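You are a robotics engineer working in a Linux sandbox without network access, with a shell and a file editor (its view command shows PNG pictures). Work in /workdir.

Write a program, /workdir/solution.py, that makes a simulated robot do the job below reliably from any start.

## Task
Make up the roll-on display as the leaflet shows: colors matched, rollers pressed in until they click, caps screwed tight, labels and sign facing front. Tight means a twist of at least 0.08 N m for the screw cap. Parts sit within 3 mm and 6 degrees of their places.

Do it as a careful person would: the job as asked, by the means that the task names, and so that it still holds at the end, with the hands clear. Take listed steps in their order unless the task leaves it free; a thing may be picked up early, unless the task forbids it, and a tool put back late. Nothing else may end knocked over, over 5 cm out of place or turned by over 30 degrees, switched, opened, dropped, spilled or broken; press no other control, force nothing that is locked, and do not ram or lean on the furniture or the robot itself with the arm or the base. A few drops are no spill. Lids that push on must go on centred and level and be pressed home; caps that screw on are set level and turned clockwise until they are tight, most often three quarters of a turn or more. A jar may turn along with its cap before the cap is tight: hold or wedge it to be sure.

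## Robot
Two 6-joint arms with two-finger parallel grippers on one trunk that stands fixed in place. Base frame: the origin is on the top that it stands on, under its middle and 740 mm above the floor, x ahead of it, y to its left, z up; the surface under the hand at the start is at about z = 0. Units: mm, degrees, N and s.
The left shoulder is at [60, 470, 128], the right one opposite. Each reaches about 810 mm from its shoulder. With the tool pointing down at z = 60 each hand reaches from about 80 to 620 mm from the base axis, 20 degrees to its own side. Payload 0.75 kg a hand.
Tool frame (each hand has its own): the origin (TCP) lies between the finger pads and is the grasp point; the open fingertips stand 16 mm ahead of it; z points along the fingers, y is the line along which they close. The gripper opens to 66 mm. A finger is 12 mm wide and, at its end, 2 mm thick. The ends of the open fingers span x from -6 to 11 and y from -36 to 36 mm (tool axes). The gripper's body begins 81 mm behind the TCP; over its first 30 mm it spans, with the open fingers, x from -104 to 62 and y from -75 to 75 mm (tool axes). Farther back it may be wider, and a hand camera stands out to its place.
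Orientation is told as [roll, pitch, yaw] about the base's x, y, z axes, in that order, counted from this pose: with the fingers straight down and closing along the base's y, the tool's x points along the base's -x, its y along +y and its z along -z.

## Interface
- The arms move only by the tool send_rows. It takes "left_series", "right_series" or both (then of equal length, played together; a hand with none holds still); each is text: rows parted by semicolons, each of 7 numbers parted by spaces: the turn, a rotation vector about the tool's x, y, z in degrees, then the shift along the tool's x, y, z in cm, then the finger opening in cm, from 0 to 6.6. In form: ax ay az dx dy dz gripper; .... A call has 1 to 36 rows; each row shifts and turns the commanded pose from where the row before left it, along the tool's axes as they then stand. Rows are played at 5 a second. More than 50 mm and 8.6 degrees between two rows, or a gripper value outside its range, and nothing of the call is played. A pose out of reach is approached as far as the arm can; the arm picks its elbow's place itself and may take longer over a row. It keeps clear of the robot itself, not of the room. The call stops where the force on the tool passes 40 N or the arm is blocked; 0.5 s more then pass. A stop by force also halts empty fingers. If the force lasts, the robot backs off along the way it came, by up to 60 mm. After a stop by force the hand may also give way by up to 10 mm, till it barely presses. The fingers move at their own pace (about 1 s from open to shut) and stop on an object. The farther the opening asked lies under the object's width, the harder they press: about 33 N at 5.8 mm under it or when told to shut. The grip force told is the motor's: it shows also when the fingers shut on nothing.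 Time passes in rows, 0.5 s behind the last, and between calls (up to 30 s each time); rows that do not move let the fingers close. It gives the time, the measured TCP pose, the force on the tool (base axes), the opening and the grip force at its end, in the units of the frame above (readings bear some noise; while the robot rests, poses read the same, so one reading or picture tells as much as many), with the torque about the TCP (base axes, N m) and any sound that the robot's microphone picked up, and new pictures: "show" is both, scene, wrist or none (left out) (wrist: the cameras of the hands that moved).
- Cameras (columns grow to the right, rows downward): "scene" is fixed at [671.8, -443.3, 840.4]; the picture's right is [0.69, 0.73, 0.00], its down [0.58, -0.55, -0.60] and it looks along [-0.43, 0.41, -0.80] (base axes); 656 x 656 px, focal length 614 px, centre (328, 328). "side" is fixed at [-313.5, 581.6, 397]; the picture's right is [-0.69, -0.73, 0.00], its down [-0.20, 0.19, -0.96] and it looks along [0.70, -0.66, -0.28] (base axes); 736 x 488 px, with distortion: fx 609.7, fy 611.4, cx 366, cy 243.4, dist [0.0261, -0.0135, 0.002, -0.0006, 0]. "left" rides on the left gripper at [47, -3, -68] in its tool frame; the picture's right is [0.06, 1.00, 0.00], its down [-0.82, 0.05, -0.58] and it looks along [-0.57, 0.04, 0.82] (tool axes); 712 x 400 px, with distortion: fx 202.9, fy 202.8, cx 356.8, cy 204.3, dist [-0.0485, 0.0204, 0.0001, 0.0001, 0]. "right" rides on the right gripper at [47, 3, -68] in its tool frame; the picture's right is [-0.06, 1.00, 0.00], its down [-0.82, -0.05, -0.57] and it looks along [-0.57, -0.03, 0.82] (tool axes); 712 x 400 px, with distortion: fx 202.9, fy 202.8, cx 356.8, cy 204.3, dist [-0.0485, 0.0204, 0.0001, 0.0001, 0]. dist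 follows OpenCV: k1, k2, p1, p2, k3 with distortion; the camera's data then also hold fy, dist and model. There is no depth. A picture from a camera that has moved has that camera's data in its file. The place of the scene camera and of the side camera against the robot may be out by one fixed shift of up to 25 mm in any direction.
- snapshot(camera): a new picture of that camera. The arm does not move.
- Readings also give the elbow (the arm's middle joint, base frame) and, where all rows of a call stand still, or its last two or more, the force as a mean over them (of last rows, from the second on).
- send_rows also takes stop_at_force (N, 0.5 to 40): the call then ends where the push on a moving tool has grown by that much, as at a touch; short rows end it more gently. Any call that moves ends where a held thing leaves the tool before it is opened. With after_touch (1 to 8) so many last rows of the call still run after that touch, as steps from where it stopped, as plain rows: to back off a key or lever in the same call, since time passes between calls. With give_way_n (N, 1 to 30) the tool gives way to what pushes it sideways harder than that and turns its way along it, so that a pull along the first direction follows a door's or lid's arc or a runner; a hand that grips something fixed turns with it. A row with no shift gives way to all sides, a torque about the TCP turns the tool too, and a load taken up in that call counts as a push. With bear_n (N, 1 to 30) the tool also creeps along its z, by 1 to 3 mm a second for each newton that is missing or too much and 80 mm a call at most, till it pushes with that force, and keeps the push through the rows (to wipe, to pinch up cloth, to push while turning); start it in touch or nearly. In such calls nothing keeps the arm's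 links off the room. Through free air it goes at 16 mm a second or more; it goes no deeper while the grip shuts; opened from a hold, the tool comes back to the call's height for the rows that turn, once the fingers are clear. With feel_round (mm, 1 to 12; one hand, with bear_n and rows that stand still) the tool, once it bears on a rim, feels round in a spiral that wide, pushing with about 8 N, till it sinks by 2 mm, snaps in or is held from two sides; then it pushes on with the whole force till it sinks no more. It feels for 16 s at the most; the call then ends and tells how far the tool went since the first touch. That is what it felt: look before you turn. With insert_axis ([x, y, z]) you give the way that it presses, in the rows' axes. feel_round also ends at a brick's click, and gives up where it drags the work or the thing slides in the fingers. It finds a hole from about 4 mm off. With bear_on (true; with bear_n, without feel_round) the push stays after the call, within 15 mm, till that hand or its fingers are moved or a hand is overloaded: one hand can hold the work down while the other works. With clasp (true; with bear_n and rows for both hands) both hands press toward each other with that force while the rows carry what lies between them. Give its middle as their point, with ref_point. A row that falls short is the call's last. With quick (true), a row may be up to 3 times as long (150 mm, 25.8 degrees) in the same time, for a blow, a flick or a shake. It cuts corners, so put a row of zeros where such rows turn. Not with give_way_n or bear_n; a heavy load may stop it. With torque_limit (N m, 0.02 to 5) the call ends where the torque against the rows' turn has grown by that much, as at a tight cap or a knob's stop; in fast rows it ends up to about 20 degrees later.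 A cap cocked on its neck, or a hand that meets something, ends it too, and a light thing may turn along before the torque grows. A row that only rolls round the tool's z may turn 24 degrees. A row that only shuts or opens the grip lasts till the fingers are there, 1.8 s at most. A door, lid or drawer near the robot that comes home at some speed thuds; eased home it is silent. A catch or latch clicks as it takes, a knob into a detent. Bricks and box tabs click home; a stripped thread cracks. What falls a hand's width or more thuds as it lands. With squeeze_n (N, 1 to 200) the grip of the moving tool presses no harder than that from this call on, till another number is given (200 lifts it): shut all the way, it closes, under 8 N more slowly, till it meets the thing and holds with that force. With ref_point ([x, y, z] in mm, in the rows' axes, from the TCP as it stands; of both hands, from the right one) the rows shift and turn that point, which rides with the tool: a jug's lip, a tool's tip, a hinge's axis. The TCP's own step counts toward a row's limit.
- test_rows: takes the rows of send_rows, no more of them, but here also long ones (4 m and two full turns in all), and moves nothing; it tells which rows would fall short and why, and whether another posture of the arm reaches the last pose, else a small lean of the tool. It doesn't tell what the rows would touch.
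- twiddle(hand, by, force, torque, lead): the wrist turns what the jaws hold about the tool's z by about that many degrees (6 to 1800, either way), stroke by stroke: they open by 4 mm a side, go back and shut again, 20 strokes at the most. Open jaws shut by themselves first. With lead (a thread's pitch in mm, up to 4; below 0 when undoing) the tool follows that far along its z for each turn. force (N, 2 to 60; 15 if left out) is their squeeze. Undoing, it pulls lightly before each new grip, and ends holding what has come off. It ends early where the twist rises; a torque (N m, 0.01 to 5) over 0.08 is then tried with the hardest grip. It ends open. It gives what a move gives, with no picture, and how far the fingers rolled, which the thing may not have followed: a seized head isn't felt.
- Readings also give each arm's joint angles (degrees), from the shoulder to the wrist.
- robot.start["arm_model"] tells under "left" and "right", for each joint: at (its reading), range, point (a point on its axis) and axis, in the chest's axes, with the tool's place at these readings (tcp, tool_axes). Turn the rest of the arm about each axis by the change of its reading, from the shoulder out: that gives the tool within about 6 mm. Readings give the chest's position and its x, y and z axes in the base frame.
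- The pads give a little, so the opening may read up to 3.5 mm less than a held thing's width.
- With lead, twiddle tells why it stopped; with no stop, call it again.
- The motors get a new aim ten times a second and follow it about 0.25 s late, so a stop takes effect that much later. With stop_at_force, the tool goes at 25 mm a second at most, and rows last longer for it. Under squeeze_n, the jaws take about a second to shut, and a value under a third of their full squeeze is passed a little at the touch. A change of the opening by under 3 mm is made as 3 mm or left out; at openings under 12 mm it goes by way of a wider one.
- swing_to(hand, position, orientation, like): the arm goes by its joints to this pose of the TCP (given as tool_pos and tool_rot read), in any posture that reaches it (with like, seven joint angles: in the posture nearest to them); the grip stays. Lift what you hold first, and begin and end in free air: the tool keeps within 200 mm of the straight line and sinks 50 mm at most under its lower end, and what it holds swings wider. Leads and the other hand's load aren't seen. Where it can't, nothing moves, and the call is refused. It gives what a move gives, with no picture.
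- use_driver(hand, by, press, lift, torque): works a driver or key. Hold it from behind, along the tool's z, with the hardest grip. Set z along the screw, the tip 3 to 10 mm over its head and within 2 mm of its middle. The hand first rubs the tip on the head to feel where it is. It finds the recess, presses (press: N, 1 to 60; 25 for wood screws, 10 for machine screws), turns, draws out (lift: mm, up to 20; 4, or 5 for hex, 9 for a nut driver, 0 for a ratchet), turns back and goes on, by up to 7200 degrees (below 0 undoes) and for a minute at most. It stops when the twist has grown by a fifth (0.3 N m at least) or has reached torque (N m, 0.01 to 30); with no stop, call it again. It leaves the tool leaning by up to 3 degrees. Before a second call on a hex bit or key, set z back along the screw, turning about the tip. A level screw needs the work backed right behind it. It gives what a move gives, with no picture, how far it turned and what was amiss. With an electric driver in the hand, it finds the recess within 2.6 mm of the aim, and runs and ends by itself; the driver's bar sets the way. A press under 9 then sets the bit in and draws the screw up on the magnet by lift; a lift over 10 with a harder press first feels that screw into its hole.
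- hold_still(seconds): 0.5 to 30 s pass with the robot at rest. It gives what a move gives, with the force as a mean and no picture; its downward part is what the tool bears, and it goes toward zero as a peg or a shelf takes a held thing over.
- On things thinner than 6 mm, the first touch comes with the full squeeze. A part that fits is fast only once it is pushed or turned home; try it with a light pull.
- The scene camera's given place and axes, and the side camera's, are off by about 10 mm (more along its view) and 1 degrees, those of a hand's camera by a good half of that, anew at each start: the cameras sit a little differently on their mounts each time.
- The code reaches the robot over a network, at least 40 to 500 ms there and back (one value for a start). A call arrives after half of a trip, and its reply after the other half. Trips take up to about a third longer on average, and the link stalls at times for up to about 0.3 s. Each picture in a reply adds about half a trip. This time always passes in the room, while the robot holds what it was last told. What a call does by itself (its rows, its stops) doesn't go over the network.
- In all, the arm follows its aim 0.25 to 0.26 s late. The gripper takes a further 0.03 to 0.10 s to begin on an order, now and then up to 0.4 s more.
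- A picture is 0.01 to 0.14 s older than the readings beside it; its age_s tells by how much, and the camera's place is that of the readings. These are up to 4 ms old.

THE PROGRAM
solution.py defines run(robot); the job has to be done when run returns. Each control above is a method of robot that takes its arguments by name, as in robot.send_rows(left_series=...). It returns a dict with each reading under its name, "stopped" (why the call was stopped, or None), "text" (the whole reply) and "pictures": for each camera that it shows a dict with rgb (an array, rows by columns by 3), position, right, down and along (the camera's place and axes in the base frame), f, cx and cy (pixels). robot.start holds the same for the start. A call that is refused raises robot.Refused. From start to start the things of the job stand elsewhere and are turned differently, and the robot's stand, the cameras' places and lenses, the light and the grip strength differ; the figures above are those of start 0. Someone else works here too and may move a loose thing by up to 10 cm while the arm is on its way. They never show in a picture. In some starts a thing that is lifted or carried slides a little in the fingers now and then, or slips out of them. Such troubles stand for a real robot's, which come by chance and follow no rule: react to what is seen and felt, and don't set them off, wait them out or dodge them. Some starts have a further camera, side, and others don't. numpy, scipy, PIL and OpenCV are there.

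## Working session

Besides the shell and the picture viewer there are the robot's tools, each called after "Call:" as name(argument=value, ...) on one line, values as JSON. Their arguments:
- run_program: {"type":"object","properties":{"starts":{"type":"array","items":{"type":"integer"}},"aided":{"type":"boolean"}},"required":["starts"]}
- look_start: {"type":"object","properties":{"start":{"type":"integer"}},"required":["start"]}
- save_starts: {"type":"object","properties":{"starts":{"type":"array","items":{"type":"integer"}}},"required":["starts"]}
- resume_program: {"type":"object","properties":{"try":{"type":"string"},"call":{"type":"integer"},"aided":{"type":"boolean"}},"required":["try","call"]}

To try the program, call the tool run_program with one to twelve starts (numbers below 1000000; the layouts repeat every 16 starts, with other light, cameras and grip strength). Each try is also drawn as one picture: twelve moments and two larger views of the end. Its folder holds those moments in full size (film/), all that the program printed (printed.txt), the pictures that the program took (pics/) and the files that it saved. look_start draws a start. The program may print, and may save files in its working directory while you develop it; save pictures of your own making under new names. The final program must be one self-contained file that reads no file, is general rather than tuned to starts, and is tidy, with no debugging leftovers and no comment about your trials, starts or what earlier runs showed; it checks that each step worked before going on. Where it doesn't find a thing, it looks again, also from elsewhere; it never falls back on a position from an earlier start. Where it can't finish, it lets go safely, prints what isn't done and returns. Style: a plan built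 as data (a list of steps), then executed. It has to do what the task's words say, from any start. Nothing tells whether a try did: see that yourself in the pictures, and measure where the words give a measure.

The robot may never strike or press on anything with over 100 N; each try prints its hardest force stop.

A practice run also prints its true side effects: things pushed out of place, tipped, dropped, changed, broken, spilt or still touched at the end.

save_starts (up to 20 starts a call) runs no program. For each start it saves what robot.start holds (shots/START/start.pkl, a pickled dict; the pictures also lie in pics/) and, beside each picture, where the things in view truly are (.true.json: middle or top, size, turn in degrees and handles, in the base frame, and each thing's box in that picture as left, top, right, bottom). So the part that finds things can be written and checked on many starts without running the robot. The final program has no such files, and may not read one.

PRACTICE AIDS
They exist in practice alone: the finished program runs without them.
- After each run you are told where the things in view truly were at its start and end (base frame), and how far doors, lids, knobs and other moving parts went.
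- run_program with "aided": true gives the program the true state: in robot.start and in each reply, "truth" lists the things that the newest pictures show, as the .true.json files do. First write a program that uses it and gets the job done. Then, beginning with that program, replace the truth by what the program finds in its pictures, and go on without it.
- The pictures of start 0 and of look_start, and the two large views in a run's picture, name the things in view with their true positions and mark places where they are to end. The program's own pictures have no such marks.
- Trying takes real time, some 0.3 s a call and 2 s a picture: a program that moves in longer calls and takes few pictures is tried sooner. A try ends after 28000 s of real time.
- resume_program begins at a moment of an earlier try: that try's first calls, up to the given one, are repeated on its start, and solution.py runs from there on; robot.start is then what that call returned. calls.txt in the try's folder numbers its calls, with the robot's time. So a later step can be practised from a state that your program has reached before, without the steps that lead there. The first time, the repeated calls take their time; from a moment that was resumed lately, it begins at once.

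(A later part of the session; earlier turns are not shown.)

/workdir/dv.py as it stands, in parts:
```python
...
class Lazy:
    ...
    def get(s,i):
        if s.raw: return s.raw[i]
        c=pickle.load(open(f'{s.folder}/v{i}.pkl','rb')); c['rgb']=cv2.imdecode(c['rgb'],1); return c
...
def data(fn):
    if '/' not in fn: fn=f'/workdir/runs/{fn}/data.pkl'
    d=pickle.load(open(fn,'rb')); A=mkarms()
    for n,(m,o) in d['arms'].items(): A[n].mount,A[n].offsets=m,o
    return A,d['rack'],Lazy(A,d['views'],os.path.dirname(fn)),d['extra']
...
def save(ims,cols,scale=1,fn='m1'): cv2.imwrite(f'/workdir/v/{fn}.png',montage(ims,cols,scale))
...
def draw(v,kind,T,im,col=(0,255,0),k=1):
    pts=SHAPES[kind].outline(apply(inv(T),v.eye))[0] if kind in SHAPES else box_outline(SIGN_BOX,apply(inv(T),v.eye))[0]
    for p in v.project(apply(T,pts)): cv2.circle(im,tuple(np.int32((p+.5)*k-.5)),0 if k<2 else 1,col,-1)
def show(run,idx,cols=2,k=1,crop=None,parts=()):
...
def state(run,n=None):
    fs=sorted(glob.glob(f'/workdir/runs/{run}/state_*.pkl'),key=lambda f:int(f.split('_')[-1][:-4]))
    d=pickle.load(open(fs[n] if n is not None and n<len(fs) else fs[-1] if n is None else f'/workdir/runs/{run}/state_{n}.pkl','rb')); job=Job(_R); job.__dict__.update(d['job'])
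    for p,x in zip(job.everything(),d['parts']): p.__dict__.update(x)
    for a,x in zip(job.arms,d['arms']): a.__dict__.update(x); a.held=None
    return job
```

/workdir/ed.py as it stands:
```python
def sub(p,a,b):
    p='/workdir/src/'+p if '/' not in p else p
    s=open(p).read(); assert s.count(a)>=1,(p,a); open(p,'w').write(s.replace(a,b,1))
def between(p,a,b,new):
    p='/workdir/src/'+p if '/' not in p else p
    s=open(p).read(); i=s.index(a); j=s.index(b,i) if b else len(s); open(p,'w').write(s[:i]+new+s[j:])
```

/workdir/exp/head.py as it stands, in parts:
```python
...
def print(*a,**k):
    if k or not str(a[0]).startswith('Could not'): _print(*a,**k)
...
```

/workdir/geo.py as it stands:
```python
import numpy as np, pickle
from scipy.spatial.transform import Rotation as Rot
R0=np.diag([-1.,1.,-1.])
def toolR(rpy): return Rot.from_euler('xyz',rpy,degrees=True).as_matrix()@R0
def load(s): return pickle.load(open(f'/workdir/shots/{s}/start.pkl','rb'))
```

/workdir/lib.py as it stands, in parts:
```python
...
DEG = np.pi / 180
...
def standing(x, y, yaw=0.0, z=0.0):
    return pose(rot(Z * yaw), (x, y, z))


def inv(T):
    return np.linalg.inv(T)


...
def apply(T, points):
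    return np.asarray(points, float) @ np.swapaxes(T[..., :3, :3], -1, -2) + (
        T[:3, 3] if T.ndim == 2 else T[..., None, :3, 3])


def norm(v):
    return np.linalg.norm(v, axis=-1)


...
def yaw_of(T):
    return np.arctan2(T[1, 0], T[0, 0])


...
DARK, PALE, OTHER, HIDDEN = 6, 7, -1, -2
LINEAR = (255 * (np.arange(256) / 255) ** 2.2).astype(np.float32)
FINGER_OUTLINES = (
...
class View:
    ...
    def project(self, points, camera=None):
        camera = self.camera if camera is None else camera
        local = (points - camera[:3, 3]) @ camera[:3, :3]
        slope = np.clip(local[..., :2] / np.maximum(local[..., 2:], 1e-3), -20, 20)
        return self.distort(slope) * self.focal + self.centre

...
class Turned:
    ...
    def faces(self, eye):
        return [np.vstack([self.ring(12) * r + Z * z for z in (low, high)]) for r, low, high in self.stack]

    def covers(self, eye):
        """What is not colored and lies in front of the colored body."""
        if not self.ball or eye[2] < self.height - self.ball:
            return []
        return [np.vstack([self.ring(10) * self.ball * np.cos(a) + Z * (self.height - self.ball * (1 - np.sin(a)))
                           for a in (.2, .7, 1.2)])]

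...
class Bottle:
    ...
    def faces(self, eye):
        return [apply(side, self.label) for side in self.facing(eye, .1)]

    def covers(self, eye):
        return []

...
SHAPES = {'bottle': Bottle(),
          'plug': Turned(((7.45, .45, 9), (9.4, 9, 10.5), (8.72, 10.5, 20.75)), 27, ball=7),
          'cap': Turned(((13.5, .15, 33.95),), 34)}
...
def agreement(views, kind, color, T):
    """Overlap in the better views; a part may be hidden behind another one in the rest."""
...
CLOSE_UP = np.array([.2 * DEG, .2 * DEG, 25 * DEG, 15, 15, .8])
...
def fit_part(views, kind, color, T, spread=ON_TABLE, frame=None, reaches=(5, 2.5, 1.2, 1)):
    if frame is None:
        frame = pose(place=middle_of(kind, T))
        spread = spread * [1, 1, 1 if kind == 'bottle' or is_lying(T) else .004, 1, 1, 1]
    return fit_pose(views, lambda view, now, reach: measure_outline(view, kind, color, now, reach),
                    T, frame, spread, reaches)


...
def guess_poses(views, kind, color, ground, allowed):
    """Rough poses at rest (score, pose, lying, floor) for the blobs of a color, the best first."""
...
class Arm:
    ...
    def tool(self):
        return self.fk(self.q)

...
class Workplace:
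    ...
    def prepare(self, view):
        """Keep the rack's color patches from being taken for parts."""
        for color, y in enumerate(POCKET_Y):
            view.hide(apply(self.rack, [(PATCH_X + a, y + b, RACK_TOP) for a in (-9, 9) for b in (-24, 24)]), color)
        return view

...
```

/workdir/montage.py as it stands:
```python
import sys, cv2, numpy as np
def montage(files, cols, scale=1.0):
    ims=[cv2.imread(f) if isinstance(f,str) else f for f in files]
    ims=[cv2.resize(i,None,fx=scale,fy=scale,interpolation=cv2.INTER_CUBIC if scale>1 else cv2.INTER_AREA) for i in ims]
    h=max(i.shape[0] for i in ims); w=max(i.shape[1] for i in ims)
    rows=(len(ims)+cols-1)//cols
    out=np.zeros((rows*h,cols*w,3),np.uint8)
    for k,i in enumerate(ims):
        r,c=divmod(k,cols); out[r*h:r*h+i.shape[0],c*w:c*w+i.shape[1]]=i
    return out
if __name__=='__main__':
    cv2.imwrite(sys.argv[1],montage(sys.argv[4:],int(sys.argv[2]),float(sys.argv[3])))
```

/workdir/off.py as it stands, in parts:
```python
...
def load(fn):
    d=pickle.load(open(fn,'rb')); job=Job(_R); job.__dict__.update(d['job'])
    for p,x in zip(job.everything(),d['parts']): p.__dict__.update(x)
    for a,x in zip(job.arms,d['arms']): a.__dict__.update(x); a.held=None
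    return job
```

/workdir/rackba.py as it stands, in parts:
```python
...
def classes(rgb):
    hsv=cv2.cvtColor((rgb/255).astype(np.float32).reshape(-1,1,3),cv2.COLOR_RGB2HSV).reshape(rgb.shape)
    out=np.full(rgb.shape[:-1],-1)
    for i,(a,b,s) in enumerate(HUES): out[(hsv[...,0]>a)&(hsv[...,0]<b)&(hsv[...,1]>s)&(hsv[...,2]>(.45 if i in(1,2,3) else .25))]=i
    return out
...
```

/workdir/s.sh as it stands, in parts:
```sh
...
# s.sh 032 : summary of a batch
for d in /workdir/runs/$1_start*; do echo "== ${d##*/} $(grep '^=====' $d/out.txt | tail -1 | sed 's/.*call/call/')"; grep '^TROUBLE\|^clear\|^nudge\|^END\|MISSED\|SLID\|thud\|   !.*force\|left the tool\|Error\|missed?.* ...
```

View /workdir/v/m1.png

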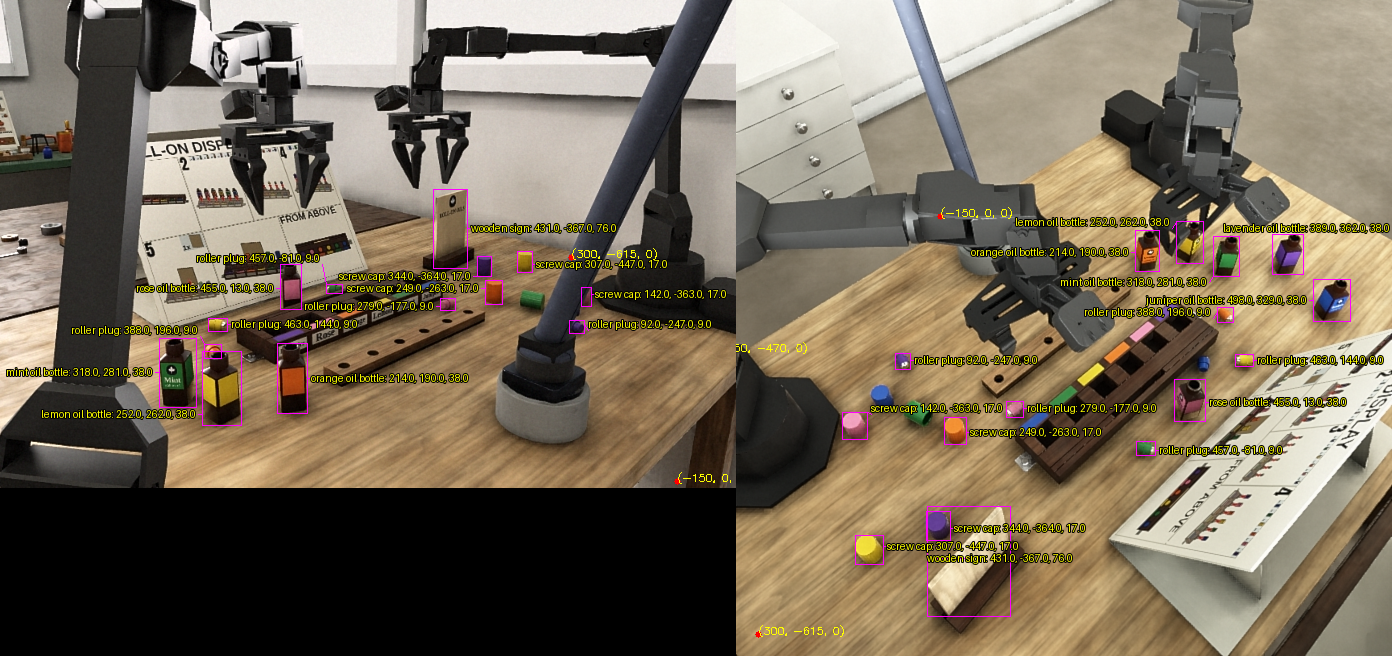

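```bash
cd /workdir && grep -n "juniper" runs/032_start11/out.txt | sed 's/np.float64//g; s/array//g; s/np\.//g; s/  */ /g' | cut -c1-190 | head -40; cat > t5.py <<'E'
from dv import *
show('032_start11',[138,140,141,144],2)
E
timeout 100 python3 t5.py
```

```text
45:find juniper bottle 0.79 (([223.7, 197.3, 39.5]), False_)
46:find juniper plug 0.75 (([460.9, 159.3, 8.8]), True_)
47:find juniper cap 0.85 (([ 226.9, -345.4, 17.8]), False_)
136:missed? juniper plug False
142:missed? juniper plug False
319:locate juniper bottle [((0.86), ([225.3, 196.4, 37.6]), False_), ((0.73), ([224.8, 204.3, 14.7]), True_)]
321:plan juniper bottle left relay 4.29 grip 3 tilts [0, 0] [200. 0. 0.]
323: refit juniper bottle 34 0.7
324:TROUBLE stand the juniper bottle in its pocket | something nearby has been moved
345:locate juniper bottle [((0.77), ([224.7, 197. , 38. ]), False_), ((0.26), ([216.2, 216.7, 15. ]), True_)]
347:plan juniper bottle left relay 4.39 grip 3 tilts [0, 0] [200. 0. 0.]
349: refit juniper bottle 24 0.63
352: refit juniper bottle 33 0.7
369:locate juniper bottle []
372:find juniper bottle 0.55 None
380:find juniper bottle 0.5 None
388:find juniper bottle 0.59 (([194. , -0.1, 38.2]), False_)
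390:locate juniper bottle [((0.47), ([198.9, -1.3, 38.6]), False_)]
393:find juniper bottle 0.7 (([197. , -0.8, 38. ]), False_)
395:locate juniper bottle []
398:find juniper bottle 0.71 (([197. , -0.9, 38. ]), False_)
400:locate juniper bottle []
401:TROUBLE stand the juniper bottle in its pocket | the juniper bottle is not where it seemed to be
404:find juniper bottle 0.72 (([197.3, -1.4, 38. ]), False_)
406:locate juniper bottle []
409:find juniper bottle 0.71 (([197. , -1.2, 37.9]), False_)
411:locate juniper bottle [((0.19), ([198.4, 6.8, 38. ]), False_)]
414:find juniper bottle 0.7 (([197.2, -0.8, 37.9]), False_)
416:locate juniper bottle [((0.2), ([198.6, 8.1, 38. ]), False_)]
419:find juniper bottle 0.73 (([197.5, -1. , 38.1]), False_)
421:locate juniper bottle []
422:TROUBLE stand the juniper bottle in its pocket | the juniper bottle is not where it seemed to be
425:find juniper bottle 0.73 (([197.5, -1.5, 38. ]), False_)
427:locate juniper bottle [((0.21), ([198.4, 7.7, 38. ]), False_)]
430:find juniper bottle 0.74 (([197.6, -1.1, 38. ]), False_)
432:locate juniper bottle []
435:find juniper bottle 0.69 (([197.2, -1.2, 38. ]), False_)
437:locate juniper bottle [((0.19), ([198.4, 7.7, 38. ]), False_)]
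440:find juniper bottle 0.7 (([196.9, -1.1, 38.1]), False_)
442:locate juniper bottle [((0.44), ([198.5, -2.1, 37.9]), False_)]
```

View /workdir/v/m1.png

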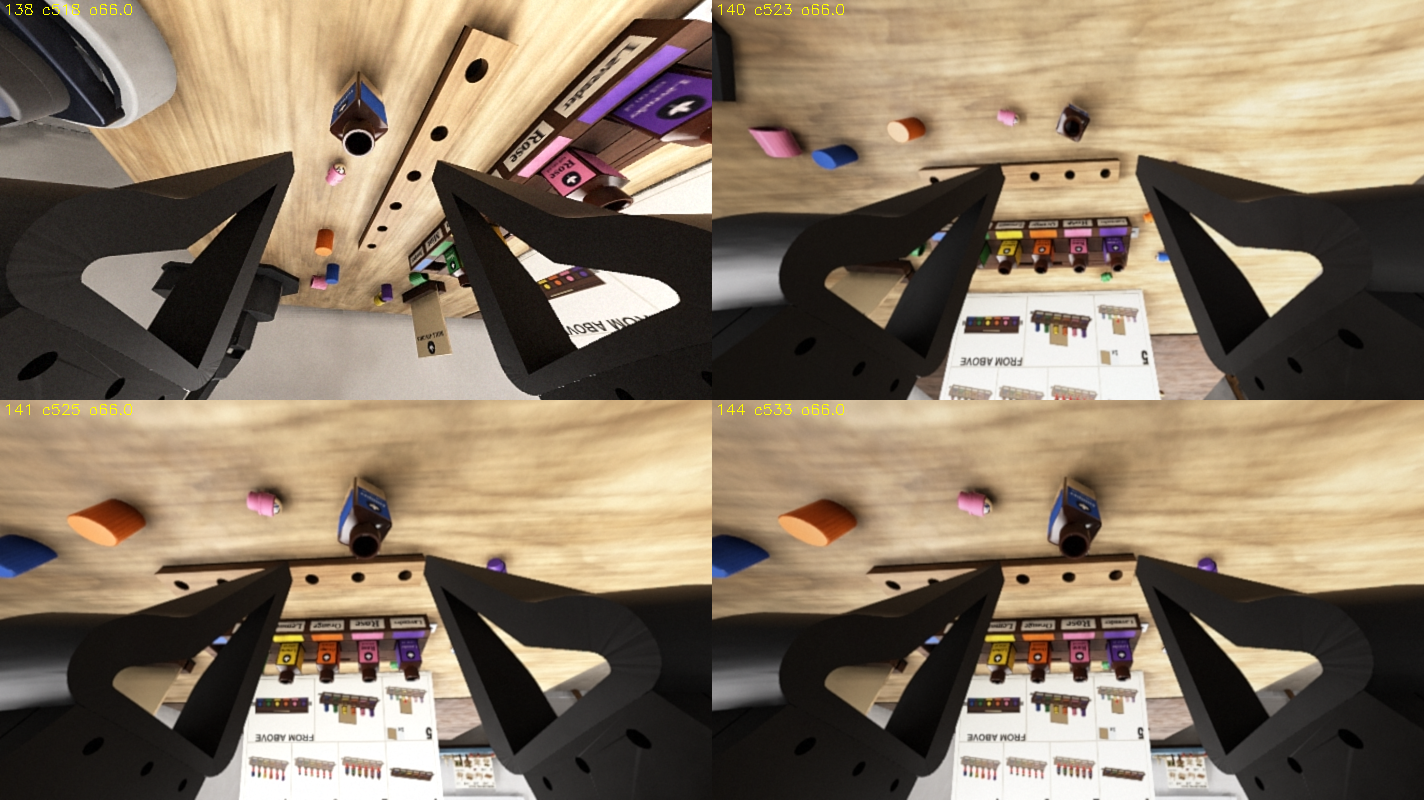

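```bash
cd /workdir && cat > t5.py <<'E'
from dv import *
A,rack,V,extra=data('032_start11'); job=state('032_start11'); ims=[]
for i in (135,138,141,144):
    v=job.prepare(V[i]); 
    G=guess_poses([v],'bottle',5,job.ground,lambda p:norm(p[:2]-(197,0))<40)
    print(i,[(round(g[0],2),g[1][:2,3],g[2]) for g in G])
    r=[]
    for h in range(0,90,15):
        T,c=fit_part([v],'bottle',5,standing(197,-1,h*DEG),CLOSE_UP); r.append((round(agreement([v],'bottle',5,T),2),c,round(yaw_of(T)/DEG)%90,T))
    print([x[:3] for x in r]); T=max(r,key=lambda x:x[0])[3]
    im=np.ascontiguousarray(cv2.resize(np.ascontiguousarray(v.rgb[...,::-1]),None,fx=3,fy=3)); mk=im.copy(); mk[cv2.resize(np.uint8(v.classes==5),None,fx=3,fy=3,interpolation=0)>0]=(0,0,255); draw(v,'bottle',T,mk,k=3)
    p=np.int32(v.project(T[None,:3,3]+Z*38)[0]*3)
    ims+=[a[max(p[1]-150,0):max(p[1]-150,0)+300,p[0]-130:p[0]+130] for a in (im,mk)]
A,rack,V,extra=data('032_start9'); job=state('032_start9')
for i in (168,):
    v=job.prepare(V[i]); T,c=fit_part([v],'plug',1,standing(201,-62,0),CLOSE_UP); print(c,agreement([v],'plug',1,T),T[:3,3],guess_poses([v],'plug',1,job.ground,lambda p:norm(p[:2]-(200,-60))<40))
    im=np.ascontiguousarray(cv2.resize(np.ascontiguousarray(v.rgb[...,::-1]),None,fx=3,fy=3)); mk=im.copy(); mk[cv2.resize(np.uint8(v.classes==1),None,fx=3,fy=3,interpolation=0)>0]=(0,0,255); draw(v,'plug',T,mk,k=3)
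    p=np.int32(v.project(T[None,:3,3]+Z*14)[0]*3)
    ims+=[a[max(p[1]-150,0):max(p[1]-150,0)+300,p[0]-130:p[0]+130] for a in (im,mk)]
save(ims,5)
E
timeout 100 python3 t5.py;  grep -n "rose plug" runs/032_start9/out.txt | sed 's/np.float64//g; s/array//g; s/np\.//g; s/  */ /g' | cut -c1-190 | head -24
```

```text
135 []
[(0.0, 0, 0), (0.0, 0, 15), (0.0, 0, 30), (0.0, 0, 45), (0.0, 0, 60), (0.0, 0, 75)]
138 [(np.float64(0.24), array([209.42,   0.83]), False)]
[(np.float64(0.39), np.int64(19), 60), (np.float64(0.23), np.int64(12), 54), (np.float64(0.18), np.int64(5), 25), (np.float64(0.31), np.int64(9), 44), (np.float64(0.47), np.int64(42), 63), (np.float64(0.47), np.int64(34), 62)]
141 []
[(np.float64(0.28), 0, 0), (np.float64(0.3), np.int64(7), 20), (np.float64(0.37), np.int64(11), 35), (np.float64(0.5), np.int64(12), 59), (np.float64(0.5), np.int64(13), 60), (np.float64(0.3), np.int64(11), 80)]
144 []
[(np.float64(0.28), np.int64(12), 75), (np.float64(0.27), 0, 15), (np.float64(0.31), 0, 30), (np.float64(0.5), np.int64(14), 60), (np.float64(0.5), np.int64(17), 59), (np.float64(0.29), np.int64(9), 70)]
29 0.3788064920172569 [201.59 -62.63  -0.02] []
34:find rose plug 0.56 (([398.5, 57. , 21.7]), False_)
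49:clear? rose plug inf
51:locate rose plug [((0.58), ([397.7, 56.8, 21.4]), False_), ((0.55), ([397.5, 56.4, 16.9]), True_)]
52:plan rose plug left relay 16.87 grip 53 tilts [10, 10] [200. -60. 0.]
54: refit rose plug 44 0.65
57: refit rose plug 26 0.69
298:missed? rose plug False
359:missed? rose plug False
451:locate rose plug []
454:find rose plug 0.55 None
462:find rose plug 0.5 (([200.8, -62.4, 13.6]), False_)
464:locate rose plug []
467:find rose plug 0.55 None
475:find rose plug 0.5 None
483:find rose plug 0.5 None
490:find rose plug 0.57 (([201.4, -62.6, 14.3]), False_)
492:locate rose plug []
495:find rose plug 0.55 None
503:find rose plug 0.5 None
511:find rose plug 0.5 None
518:find rose plug 0.55 (([201.8, -62.7, 13.9]), False_)
520:locate rose plug []
521:TROUBLE press in the rose roller | the rose plug is not where it seemed to be
524:find rose plug 0.55 None
```

View /workdir/v/m1.png

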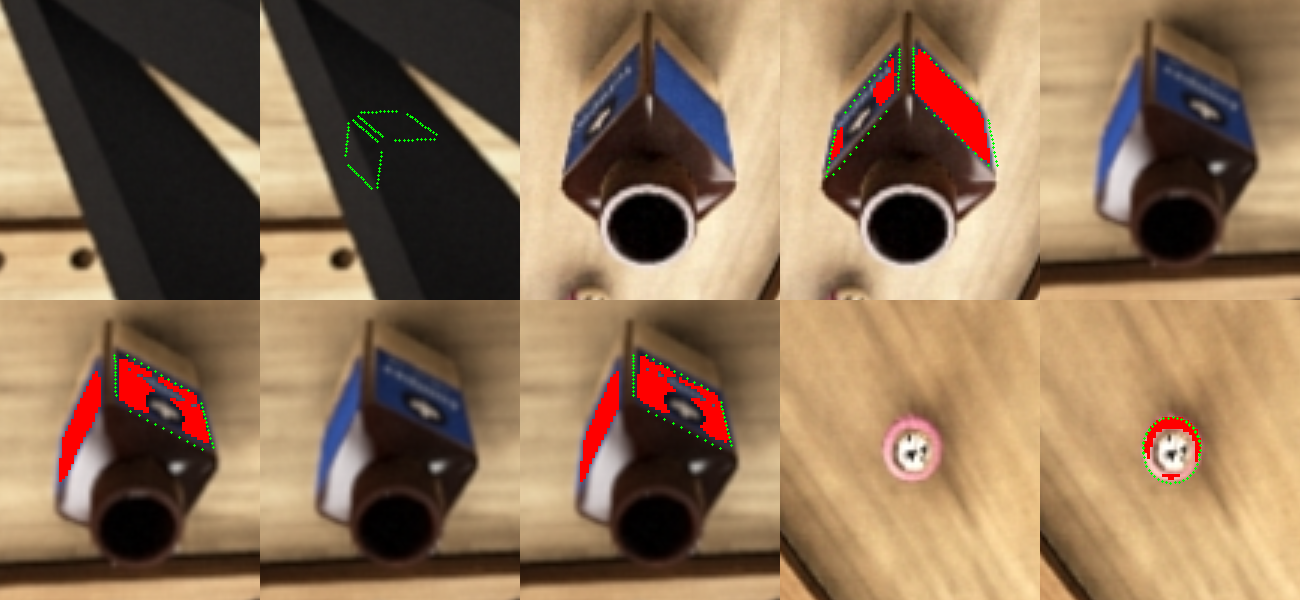

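```bash
cd /workdir && f() { sed 's/np.float64//g; s/array//g; s/np\.//g; s/  */ /g' | cut -c1-${1:-150}; }; grep -n -B4 "no place to look" runs/032_start9/out.txt | f | head -14; echo; grep -n "TROUBLE" runs/032_start3/out.txt runs/032_start8/out.txt runs/032_start2/out.txt | grep -v "mint cap" | f 130
```

```text
868- pic 347 call 1294
869- pic 348 call 1297
870- pic 349 call 1300
871-find rose plug 0.64 (([ 212.6, -463.3, 9. ]), True_)
872:TROUBLE press in the rose roller | there is no place to look from
873- pic 350 call 1304
874-locate orange plug [((0.71), ([470.3, -2.1, 9.1]), True_), ((0.68), ([473. , -7.2, 9.2]), True_)]
875-end 5.43
876-TROUBLE press in the orange roller | the orange plug cannot be taken where it lies
877:TROUBLE press in the rose roller | there is no place to look from
878- pic 351 call 1310
879-locate orange plug [((0.68), ([474.3, -7.2, 9.1]), True_), ((0.65), ([469.7, -2.3, 9. ]), True_)]
880-end -4.41
881-TROUBLE press in the orange roller | the orange plug cannot be taken where it lies

runs/032_start3/out.txt:204:TROUBLE stand the lemon bottle in its pocket | the lemon bottle has left its place
runs/032_start3/out.txt:259:TROUBLE stand the juniper bottle in its pocket | Traceback (most recent call last):
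runs/032_start3/out.txt:350:TROUBLE stand the juniper bottle in its pocket | Traceback (most recent call last):
runs/032_start3/out.txt:389:TROUBLE stand the juniper bottle in its pocket | Traceback (most recent call last):
runs/032_start3/out.txt:445:TROUBLE stand the juniper bottle in its pocket | it is not clear which way the juniper bottle faces
runs/032_start3/out.txt:485:TROUBLE stand the juniper bottle in its pocket | Traceback (most recent call last):
runs/032_start3/out.txt:993:TROUBLE screw on the rose cap | the rose cap is not seen in the fingers
runs/032_start3/out.txt:1017:TROUBLE screw on the orange cap | the orange cap has left its place
runs/032_start3/out.txt:1186:TROUBLE screw on the rose cap | the rose cap is not seen in the fingers
runs/032_start3/out.txt:1309:TROUBLE screw on the rose cap | the left arm cannot reach the place
runs/032_start3/out.txt:1357:TROUBLE screw on the rose cap | the rose cap has left its place
runs/032_start8/out.txt:266:TROUBLE stand the juniper bottle in its pocket | the juniper bottle has left its place
runs/032_start8/out.txt:307:TROUBLE stand the juniper bottle in its pocket | no clear way for the right arm
runs/032_start8/out.txt:481:TROUBLE press in the lemon roller | no clear way for the right arm
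runs/032_start8/out.txt:587:TROUBLE press in the lemon roller | the lemon plug is not seen in the fingers
runs/032_start2/out.txt:442:TROUBLE press in the orange roller | the orange plug did not click home
```

```bash
cd /workdir && f() { grep -v " pic " | sed 's/np.float64//g; s/array//g; s/np\.//g; s/  */ /g' | cut -c1-${1:-150}; }; grep -n "rose cap" runs/032_start9/out.txt | f | head -5; sed -n 975,1000p runs/032_start3/out.txt | f; echo ...; sed -n 1168,1192p runs/032_start3/out.txt | f; echo ...; sed -n 1285,1312p runs/032_start3/out.txt | f;
```

```text
35:find rose cap 0.89 (([ 214.4, -469.8, 17. ]), False_)
1137:END ['press in the rose roller', 'press in the orange roller', 'screw on the rose cap', 'screw on the orange cap']
end -1.89
plan rose cap right direct 3.41 grip 5 tilts [30, -60] [401.3 9.8 72. ]
 refit rose cap 75 0.96
 hover end 2.6
 hover [-0.1 -0. -0.6] [ 0.8 0.6 -1.4]
 refit rose cap 71 0.95
 hover [-0.1 -0. 0.2] [-0.2 0.4 -0.2]
 at [-0.1 0.1 -0.1] [-0.5 0.1 -0.4] 20.024956976561256
 shut 25.1 29.4
 held [(0.97), (0.98)] 27
 in hand [ 0. -0.3 0. ] [ 0.1 -0.1 -0. ] 25.1
 held [(0.27), (0.34)] 12
 SLID 0.36
TROUBLE screw on the rose cap | the rose cap is not seen in the fingers
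 held [(0.22), (0.33)] 9
 SLID 0.44
 touch 20.0 [-0.9 0.1 20.8] [-2.5 -6.1 -0.9]
 touch 17.5 [-0.3 1.8 20.1] [0.2 0.3 0.2]
 touch 15.0 [-0.5 -0.9 11.9] [-1. -3.2 1.1]
 touch 12.5 [-0.3 0. 12.2] [-2.2 -5.3 1.1]
...
 refit rose cap 71 0.9
 hover end 2.6
 hover [ -0.1 0. -19.5] [10.9 -3.6 -0.9]
 refit rose cap 45 0.94
 hover [ 0. -0. -0.1] [ 0.2 -0.3 0.5]
 at [ 0.2 -0.3 0.3] [ 1.1 0. -0.4] 20.167950460199194
 shut 25.2 28.9
 held [(0.93), (0.93)] 23
 in hand [ 0.6 -0.1 0.7] [ 0.5 -0.5 0.5] 25.1
 held [(0.51), (0.39)] 27
 SLID 0.53
 in hand [-0.3 -0.5 -0.5] [-1.2 0.4 -0.3] 25.1
 held [(0.32), (0.27)] 11
 SLID 0.34
TROUBLE screw on the rose cap | the rose cap is not seen in the fingers
 held [(0.33), (0.28)] 14
 SLID 0.35
 touch 20.0 [ 0.4 0.1 20.4] [-0.7 -4.2 1.5]
 touch 17.5 [ 0.9 0.7 20.4] [-0.3 0.9 1.7]
 touch 15.0 [-0.7 -1.1 15. ] [0.1 1.2 1. ]
...
find rose cap 0.5 None
find rose cap 0.69 (([301.8, 140.5, 16.7]), False_)
locate rose cap [((0.86), ([301.3, 140.9, 16.6]), False_), ((0.6), ([306.7, 141.2, 13.4]), True_)]
plan rose cap left direct 1.18 grip 12 tilts [10, 10] [401.3 9.8 72. ]
 refit rose cap 26 0.36
 hover [ 0. -0. 0.] [-0.7 -0.7 0. ]
 refit rose cap 33 0.71
 hover [ 0.1 -0.3 0. ] [ 0.5 -0.7 -2.7]
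 at [-0.1 0.1 -0. ] [-0.6 1. -1. ] 26.012730991653825
 shut 25.9 28.7
 held [(0.6), (0.59)] 11
 SLID 0.73
 in hand [ -1.5 -26.5 -0.1] [ 0.6 0.1 20.2] 25.9
TROUBLE screw on the rose cap | the left arm cannot reach the place
 held [(0.83), (0.83)] 51
 in hand [ 0.1 0.1 -0. ] [ 0.4 -0.2 0.5] 25.9
```

```bash
cd /workdir && sed -n '985,996p;1178,1188p;1296,1312p' runs/032_start3/out.txt | grep pic; cat > t5.py <<'E'
from dv import *
import sys
show(sys.argv[1],eval(sys.argv[2]),4,1.5,(236,60,476,300))
E

```

```text
   pic 305 call 1246
   pic 306 call 1248
   pic 307 call 1252
   pic 360 call 1505
   pic 361 call 1507
   pic 362 call 1510
   pic 401 call 1676
   pic 402 call 1678
   pic 403 call 1683
   pic 404 call 1686
```

```bash
cd /workdir && timeout 100 python3 t5.py 032_start3 [305,306,307,360,361,362,401,402,403,404,399,400]
```

```text
Traceback (most recent call last):
  File "/workdir/t5.py", line 3, in <module>
    show(sys.argv[1],eval(sys.argv[2]),4,1.5,(236,60,476,300))
    ~~~~^^^^^^^^^^^^^^^^^^^^^^^^^^^^^^^^^^^^^^^^^^^^^^^^^^^^^^
  File "/workdir/dv.py", line 63, in show
    cv2.putText(im,f'{i} c{v.tag} o{v.opening}',(3,14),0,.5,(0,255,255)); ims.append(im)
    ~~~~~~~~~~~^^^^^^^^^^^^^^^^^^^^^^^^^^^^^^^^^^^^^^^^^^^^^^^^^^^^^^^^^
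cv2.error: OpenCV(4.12.0) :-1: error: (-5:Bad argument) in function 'putText'
> Overload resolution failed:
>  - Layout of the output array img is incompatible with cv::Mat
>  - Expected Ptr<cv::UMat> for argument 'img'
```

View /workdir/v/m1.png

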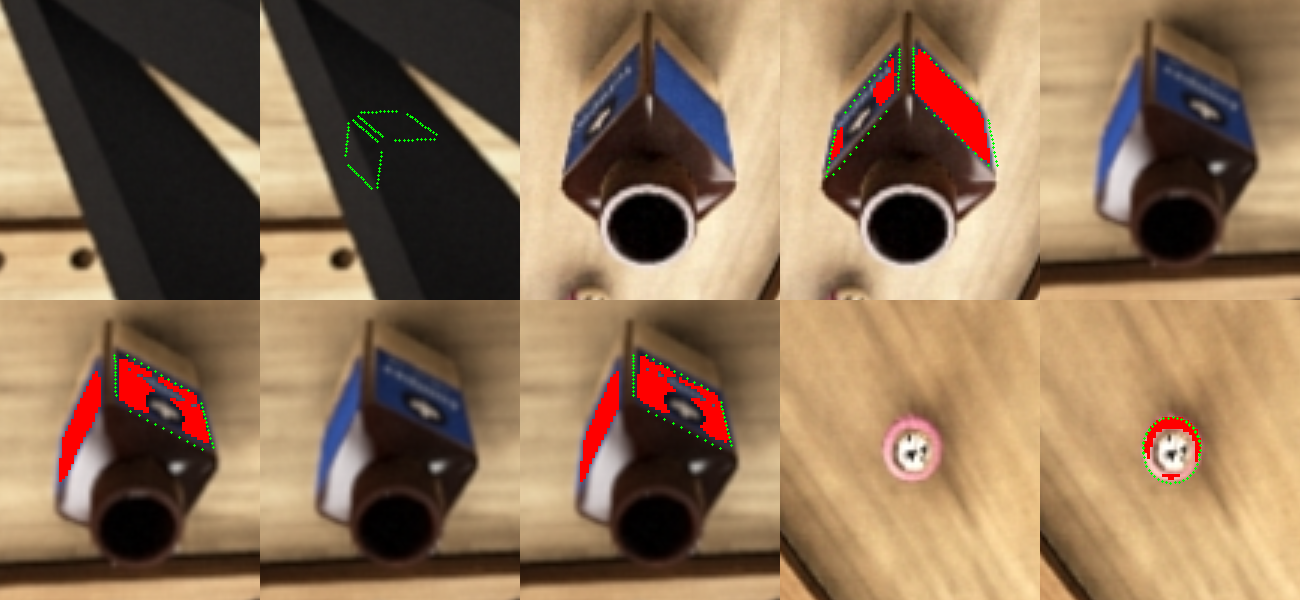

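```bash
cd /workdir && sed -n 56,64p dv.py | cut -c1-200; python3 - <<'E'
from ed import *
sub('/workdir/dv.py',"        cv2.putText(im,f'{i} c{v.tag}","        im=np.array(im,np.uint8,order='C'); cv2.putText(im,f'{i} c{v.tag}")
E
timeout 100 python3 t5.py 032_start3 [305,306,307,360,361,362,401,402,403,404,399,400] && echo ok
```

```text
def show(run,idx,cols=2,k=1,crop=None,parts=()):
    A,rack,V,extra=data(f'runs/{run}/data.pkl'); ims=[]
    for i in idx:
        v=V[i]; im=np.ascontiguousarray(cv2.resize(np.ascontiguousarray(v.rgb[...,::-1]),None,fx=k,fy=k,interpolation=cv2.INTER_CUBIC)); h=v.held
        if h: draw(v,h[0],v.tool@h[2],im,k=k)
        for p in parts: draw(v,p[0],extra[p],im,(255,255,0),k)
        if crop: im=im[int(crop[2]*k):int(crop[3]*k),int(crop[0]*k):int(crop[1]*k)].copy()
        cv2.putText(im,f'{i} c{v.tag} o{v.opening}',(3,14),0,.5,(0,255,255)); ims.append(im)
    save(ims,cols); return A,rack,V,extraTraceback (most recent call last):
  File "/workdir/t5.py", line 3, in <module>
    show(sys.argv[1],eval(sys.argv[2]),4,1.5,(236,60,476,300))
    ~~~~^^^^^^^^^^^^^^^^^^^^^^^^^^^^^^^^^^^^^^^^^^^^^^^^^^^^^^
  File "/workdir/dv.py", line 63, in show
    im=np.array(im,np.uint8,order='C'); cv2.putText(im,f'{i} c{v.tag} o{v.opening}',(3,14),0,.5,(0,255,255)); ims.append(im)
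                                        ~~~~~~~~~~~^^^^^^^^^^^^^^^^^^^^^^^^^^^^^^^^^^^^^^^^^^^^^^^^^^^^^^^^^
cv2.error: OpenCV(4.12.0) :-1: error: (-5:Bad argument) in function 'putText'
> Overload resolution failed:
>  - Layout of the output array img is incompatible with cv::Mat
>  - Expected Ptr<cv::UMat> for argument 'img'
```

```bash
cd /workdir && sed -i 's/(236,60,476,300)/(236,476,60,300)/' t5.py && cp t5.py sh.py && timeout 100 python3 sh.py 032_start3 [305,306,307,360,361,362,401,402,403,404,399,400] && echo ok
```

```text
ok
```

View /workdir/v/m1.png

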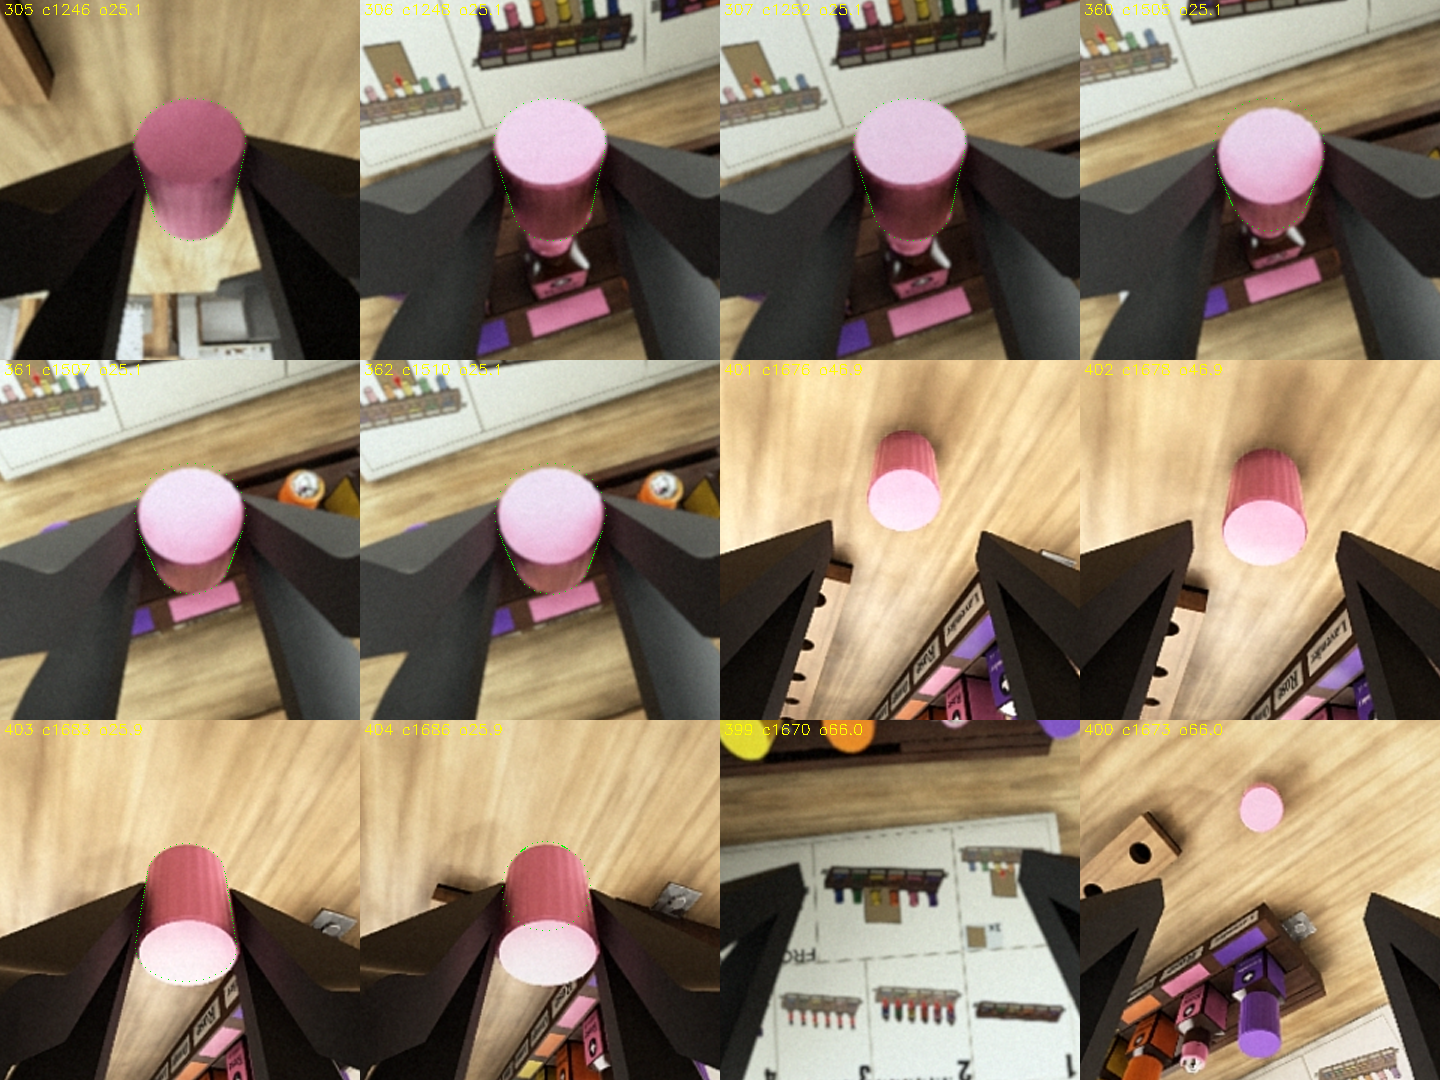

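```bash
cd /workdir && cat > t5.py <<'E'
from dv import *
import lib
lib.note=lambda *a:None
def hsv(c):
    c=np.float32(c).reshape(1,-1,3); h,s,v=cv2.cvtColor(c,cv2.COLOR_RGB2HSV)[0].T; return h,s*v,v
for s in (0,2,3,8,9,11):
    run=f'032_start{s}'; A,rack,V,extra=data(run); n=len(glob.glob(f'runs/{run}/v*.pkl')); worst={}; pale=[]
    for i in range(n):
        c=pickle.load(open(f'runs/{run}/v{i}.pkl','rb')); h=c['held']
        if i%12==0:
            v=V[i]; px=cv2.GaussianBlur(v.rgb,(3,3),.6)[v.classes==PALE]; H,C,W=hsv(px); m=(W>170)&(H>285)&(H<355)
            pale.append([(m&(C>t)).sum() for t in (8,12,16,20)])
        if h and h[0]!='sign':
            v=V[i]; T=v.tool@h[2]; m=np.zeros(v.classes.shape,np.uint8)
            for f in SHAPES[h[0]].faces(apply(inv(T),v.eye)): cv2.fillConvexPoly(m,cv2.convexHull(np.int32(v.project(apply(T,f)))),1)
            for f in SHAPES[h[0]].covers(apply(inv(T),v.eye)): cv2.fillConvexPoly(m,cv2.convexHull(np.int32(v.project(apply(T,f)))),0)
            m=(cv2.erode(m,np.ones((7,7),np.uint8))>0)&(v.classes!=HIDDEN); bad=m&(v.classes!=h[1])&(v.rgb.max(-1)>170)
            if m.sum()>100 and h[0]=='cap' and bad.sum()/m.sum()>worst.get(h[1],(.08,))[0]:
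                H,C,W=hsv(v.rgb[bad]); worst[h[1]]=(round(bad.sum()/m.sum(),2),i,np.percentile(H,(10,90)).round(),np.percentile(C,(10,50)).round(),np.median(W))
    print(s,worst,'pinkish pale px max',np.max(pale,0),'median',np.median(pale,0))
E
timeout 550 python3 t5.py | sed 's/np.float64//g; s/np.float32//g; s/array//g'
```

```text
0 {} pinkish pale px max [48 40 36 23] median [0. 0. 0. 0.]
2 {} pinkish pale px max [185  51  40  33] median [1. 0. 0. 0.]
3 {1: ((0.57), 307, ([304., 314.]), ([24., 28.]), (226.0))} pinkish pale px max [1643 1641 1641 1497] median [2.5 2.5 1.5 1. ]
8 {} pinkish pale px max [30 23 16 12] median [0. 0. 0. 0.]
9 {} pinkish pale px max [42 32 27 25] median [11.   9.   7.   5.5]
11 {} pinkish pale px max [193 185 184 159] median [26.  10.   5.5  2. ]
```

```bash
cd /workdir && f() { sed 's/np.float64//g; s/array//g; s/np\.//g; s/  */ /g' | cut -c1-${1:-130}; }; sed -n 296,309p runs/032_start8/out.txt | f; echo ...; sed -n 466,483p runs/032_start8/out.txt | f; echo ...; sed -n 520,590p runs/032_start8/out.txt | grep -v "sink\|refit\|touch"| f 100
```

```text
 in hand [ 0.2 -0.1 -0. ] [0. 0. 0.1] 29.2
 touch 3.0 [-2.2 1.2 1. ] [-0.4 -1.3 0.1]
 touch 0.5 [-2. 0.1 -1. ] [-0.8 5.5 -1.8]
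 touch -2.0 [-1.7 -1.4 -1.8] [0.2 0. 0.1]
 touch -4.5 [-1.7 -1. -2.3] [-1.5 -2. 9.4]
 pic 95 call 364
locate juniper bottle [((0.86), ([158.2, -41. , 37.2]), False_), ((0.58), ([152.1, -33.6, 14.3]), True_)]
logo [nan 0. 0. nan]
 pic 96 call 367
logo [0. 0. 0. 0.9]
plan juniper bottle right direct 0.98 grip 3 tilts [0, 0] [ 348.2 -174.5 8. ]
TROUBLE stand the juniper bottle in its pocket | no clear way for the right arm
 pic 97 call 372
locate juniper bottle [((0.85), ([158.5, -41. , 37.3]), False_), ((0.62), ([152.9, -33.3, 14.6]), True_)]
...
 pic 129 call 552
 refit orange plug 40 0.72
 hover [-0. -0. -0.] [-0.1 0. -0.1]
 at [ 0. -0.1 -0. ] [0.2 1. 0.9] 107.37282302640517
 ! 556 send_rows {'heard': 'snap'} None
press 0 24 -2.5 [-4.2 -4.3 22.9] snap
 pic 130 call 563
 refit orange bottle 38 0.71
 refit orange plug 29 0.76
gap orange plug [ 0.5 -0.6 0. -0. -0.1 0.3] bottle [-0.1 -0.7 0.1 3.1 -0.4 -0.8] elev 31
===== press in the orange roller call 563 wall 594
 pic 131 call 565
locate lemon plug [((0.87), ([141.4, 7.5, 9.2]), True_), ((0.86), ([141.4, 7.5, 9.2]), True_)]
end 3.52
plan lemon plug right direct 4.22 grip 19 tilts [-14, 80] [348.2 -58.5 75. ]
TROUBLE press in the lemon roller | no clear way for the right arm
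 pic 132 call 569
locate mint plug [((0.85), ([452.4, -58.6, 9. ]), True_), ((0.83), ([452.5, -58.4, 9. ]), True_)]
...
press 0 24 -2.2 [-2. -2.9 24.3] snap
 pic 140 call 620
gap mint plug [-0.2 -0.6 -0. -0. 0.1 0.4] bottle [-0.1 -0.9 -1.2 3.2 -0.8 -1.3] elev 31
===== press in the mint roller call 620 wall 654
 pic 141 call 622
locate juniper plug [((0.85), ([ 94.4, -223.4, 9.2]), True_), ((0.78), ([ 91.2, -219.1, 8.8]), True_
end 1.84
plan juniper plug right direct 4.0 grip 17 tilts [-34, 60] [ 348.2 -174.5 75. ]
 pic 142 call 625
 hover end 2.6
 hover [ 0. 0. -3.8] [ 0.4 0.7 -0.3]
 pic 143 call 627
 hover [-0.1 -0. 0.1] [ 0. 0.1 -0.7]
 at [ 0.1 0.1 -0.1] [-0.7 -0.4 0.4] 14.769176691022722
 shut 17.5 33.1
 pic 144 call 632
 held [(0.94), (0.86)] 26
 in hand [-0. -0.8 0. ] [-0.3 -0.2 -0.1] 17.5
 pic 145 call 634
 held [(0.66), (0.71)] 33
 SLID 0.73
 in hand [ 0.1 -0.2 -0.1] [-0.4 0.1 -0.2] 17.5
 pic 146 call 637
 held [(0.63), (0.73)] 37
 in hand [ 0.1 0.4 -0.2] [-0.1 -0.2 -0.1] 17.5
 neck 86 [ 0.4 -0.7 0. ]
put on juniper plug 1.6
 pic 147 call 654
 hover [0. 0. 0.] [-0.6 0.4 -0.2]
 pic 148 call 656
 hover [ 0. 0. -0.] [-0.4 -0.4 -0.1]
 at [ 0.1 -0. -0.1] [ 0.5 -0.4 -1.1] 105.2268471590463
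 ! 660 send_rows {'heard': 'snap'} None
press 0 24 -1.4 [-1.9 -3.7 25.5] snap
 pic 149 call 667
gap juniper plug [ 0.1 -0.7 -0. -0. 0. 0.7] bottle [ 0. -0. 0.2 2.1 -0.2 -1.2] elev 32
===== press in the juniper roller call 667 wall 702
 pic 150 call 669
locate lemon plug [((0.86), ([141.6, 7.6, 9.2]), True_), ((0.85), ([141.6, 7.6, 9.2]), True_)]
end 4.1
plan lemon plug left direct 5.56 grip 4 tilts [24, -70] [348.2 -58.5 75. ]
 pic 151 call 673
 hover end 4.3
 hover [0. 0. 1.9] [ 0.3 2.9 -0.5]
 pic 152 call 675
 hover [-0. -0. -1.7] [ 0.3 -0.9 -1. ]
 at [ 0.1 -0. 0.2] [-0.3 1. -0.1] 17.995967989171817
 shut 16.1 32.9
 pic 153 call 681
 held [(0.28), (0.42)] 9
 SLID 0.44
TROUBLE press in the lemon roller | the lemon plug is not seen in the fingers
 pic 154 call 683
 held [(0.28), (0.42)] 7
 SLID 0.44
```

```bash
cd /workdir && f() { sed 's/np.float64//g; s/array//g; s/np\.//g; s/  */ /g' | cut -c1-${1:-130}; }; sed -n 591,800p runs/032_start8/out.txt | grep -v "sink\|refit\|touch\|hover\|held\|SLID"| awk '/===== press in the lemon/{exit} {print}' | f 100; timeout 100 python3 sh.py 032_start8 [151,152,153,154,158,159,160,161,162,163,164,165]
```

```text
 pic 155 call 702
locate lemon plug [((0.86), ([142. , 5.8, 9. ]), True_), ((0.81), ([142.3, 0.7, 8.7]), True_)]
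end 0.72
 pic 156 call 705
end 2.91
plan lemon plug left direct 5.55 grip 4 tilts [24, -70] [348.2 -58.5 75. ]
 pic 157 call 710
 pic 158 call 712
 at [ 0. -0.1 0.2] [0.3 0.4 1. ] 18.683692174068526
 shut 17.7 33.0
 pic 159 call 718
 in hand [-0. -0. -0.] [-0. 0. 0.] 17.7
 pic 160 call 720
 in hand [0.1 0.1 0.3] [ 2.1 -2.2 1.4] 17.7
 pic 161 call 722
 in hand [ 0. 0. -0.] [0. 0. 0.] 17.7
 neck 50 [0. 0.4 1. ]
 MISSED the hole lemon plug
 pic 162 call 730
 in hand [-0. 0. 0.] [0. 0. 0.] 17.7
 MISSED the hole lemon plug
 pic 163 call 739
 in hand [-0. -0. -0.] [ 0. -0. -0.] 17.7
 MISSED the hole lemon plug
 pic 164 call 747
 in hand [0. 0. 0.] [ 0. -0. 0.] 17.7
 MISSED the hole lemon plug
 pic 165 call 753
 in hand [-0. -0. 0.] [ 0. -0. 0.] 17.7
 MISSED the hole lemon plug
 pic 166 call 766
 in hand [-0. -0. 0.] [ 0. -0. 0.] 17.7
put on lemon plug 1.6
 pic 167 call 785
 pic 168 call 787
 at [ 0.1 -0. 0. ] [-0. 0.4 1.3] 107.69788476984785
 ! 794 send_rows {'heard': 'snap'} None
press 0 24 -2.5 [-2.5 -4.4 24.9] snap
 pic 169 call 801
gap lemon plug [-0.4 -0.4 0. -0. 0. 0.1] bottle [ 0. -0.8 -0.1 3.2 -0.2 -1.1] elev 31
```

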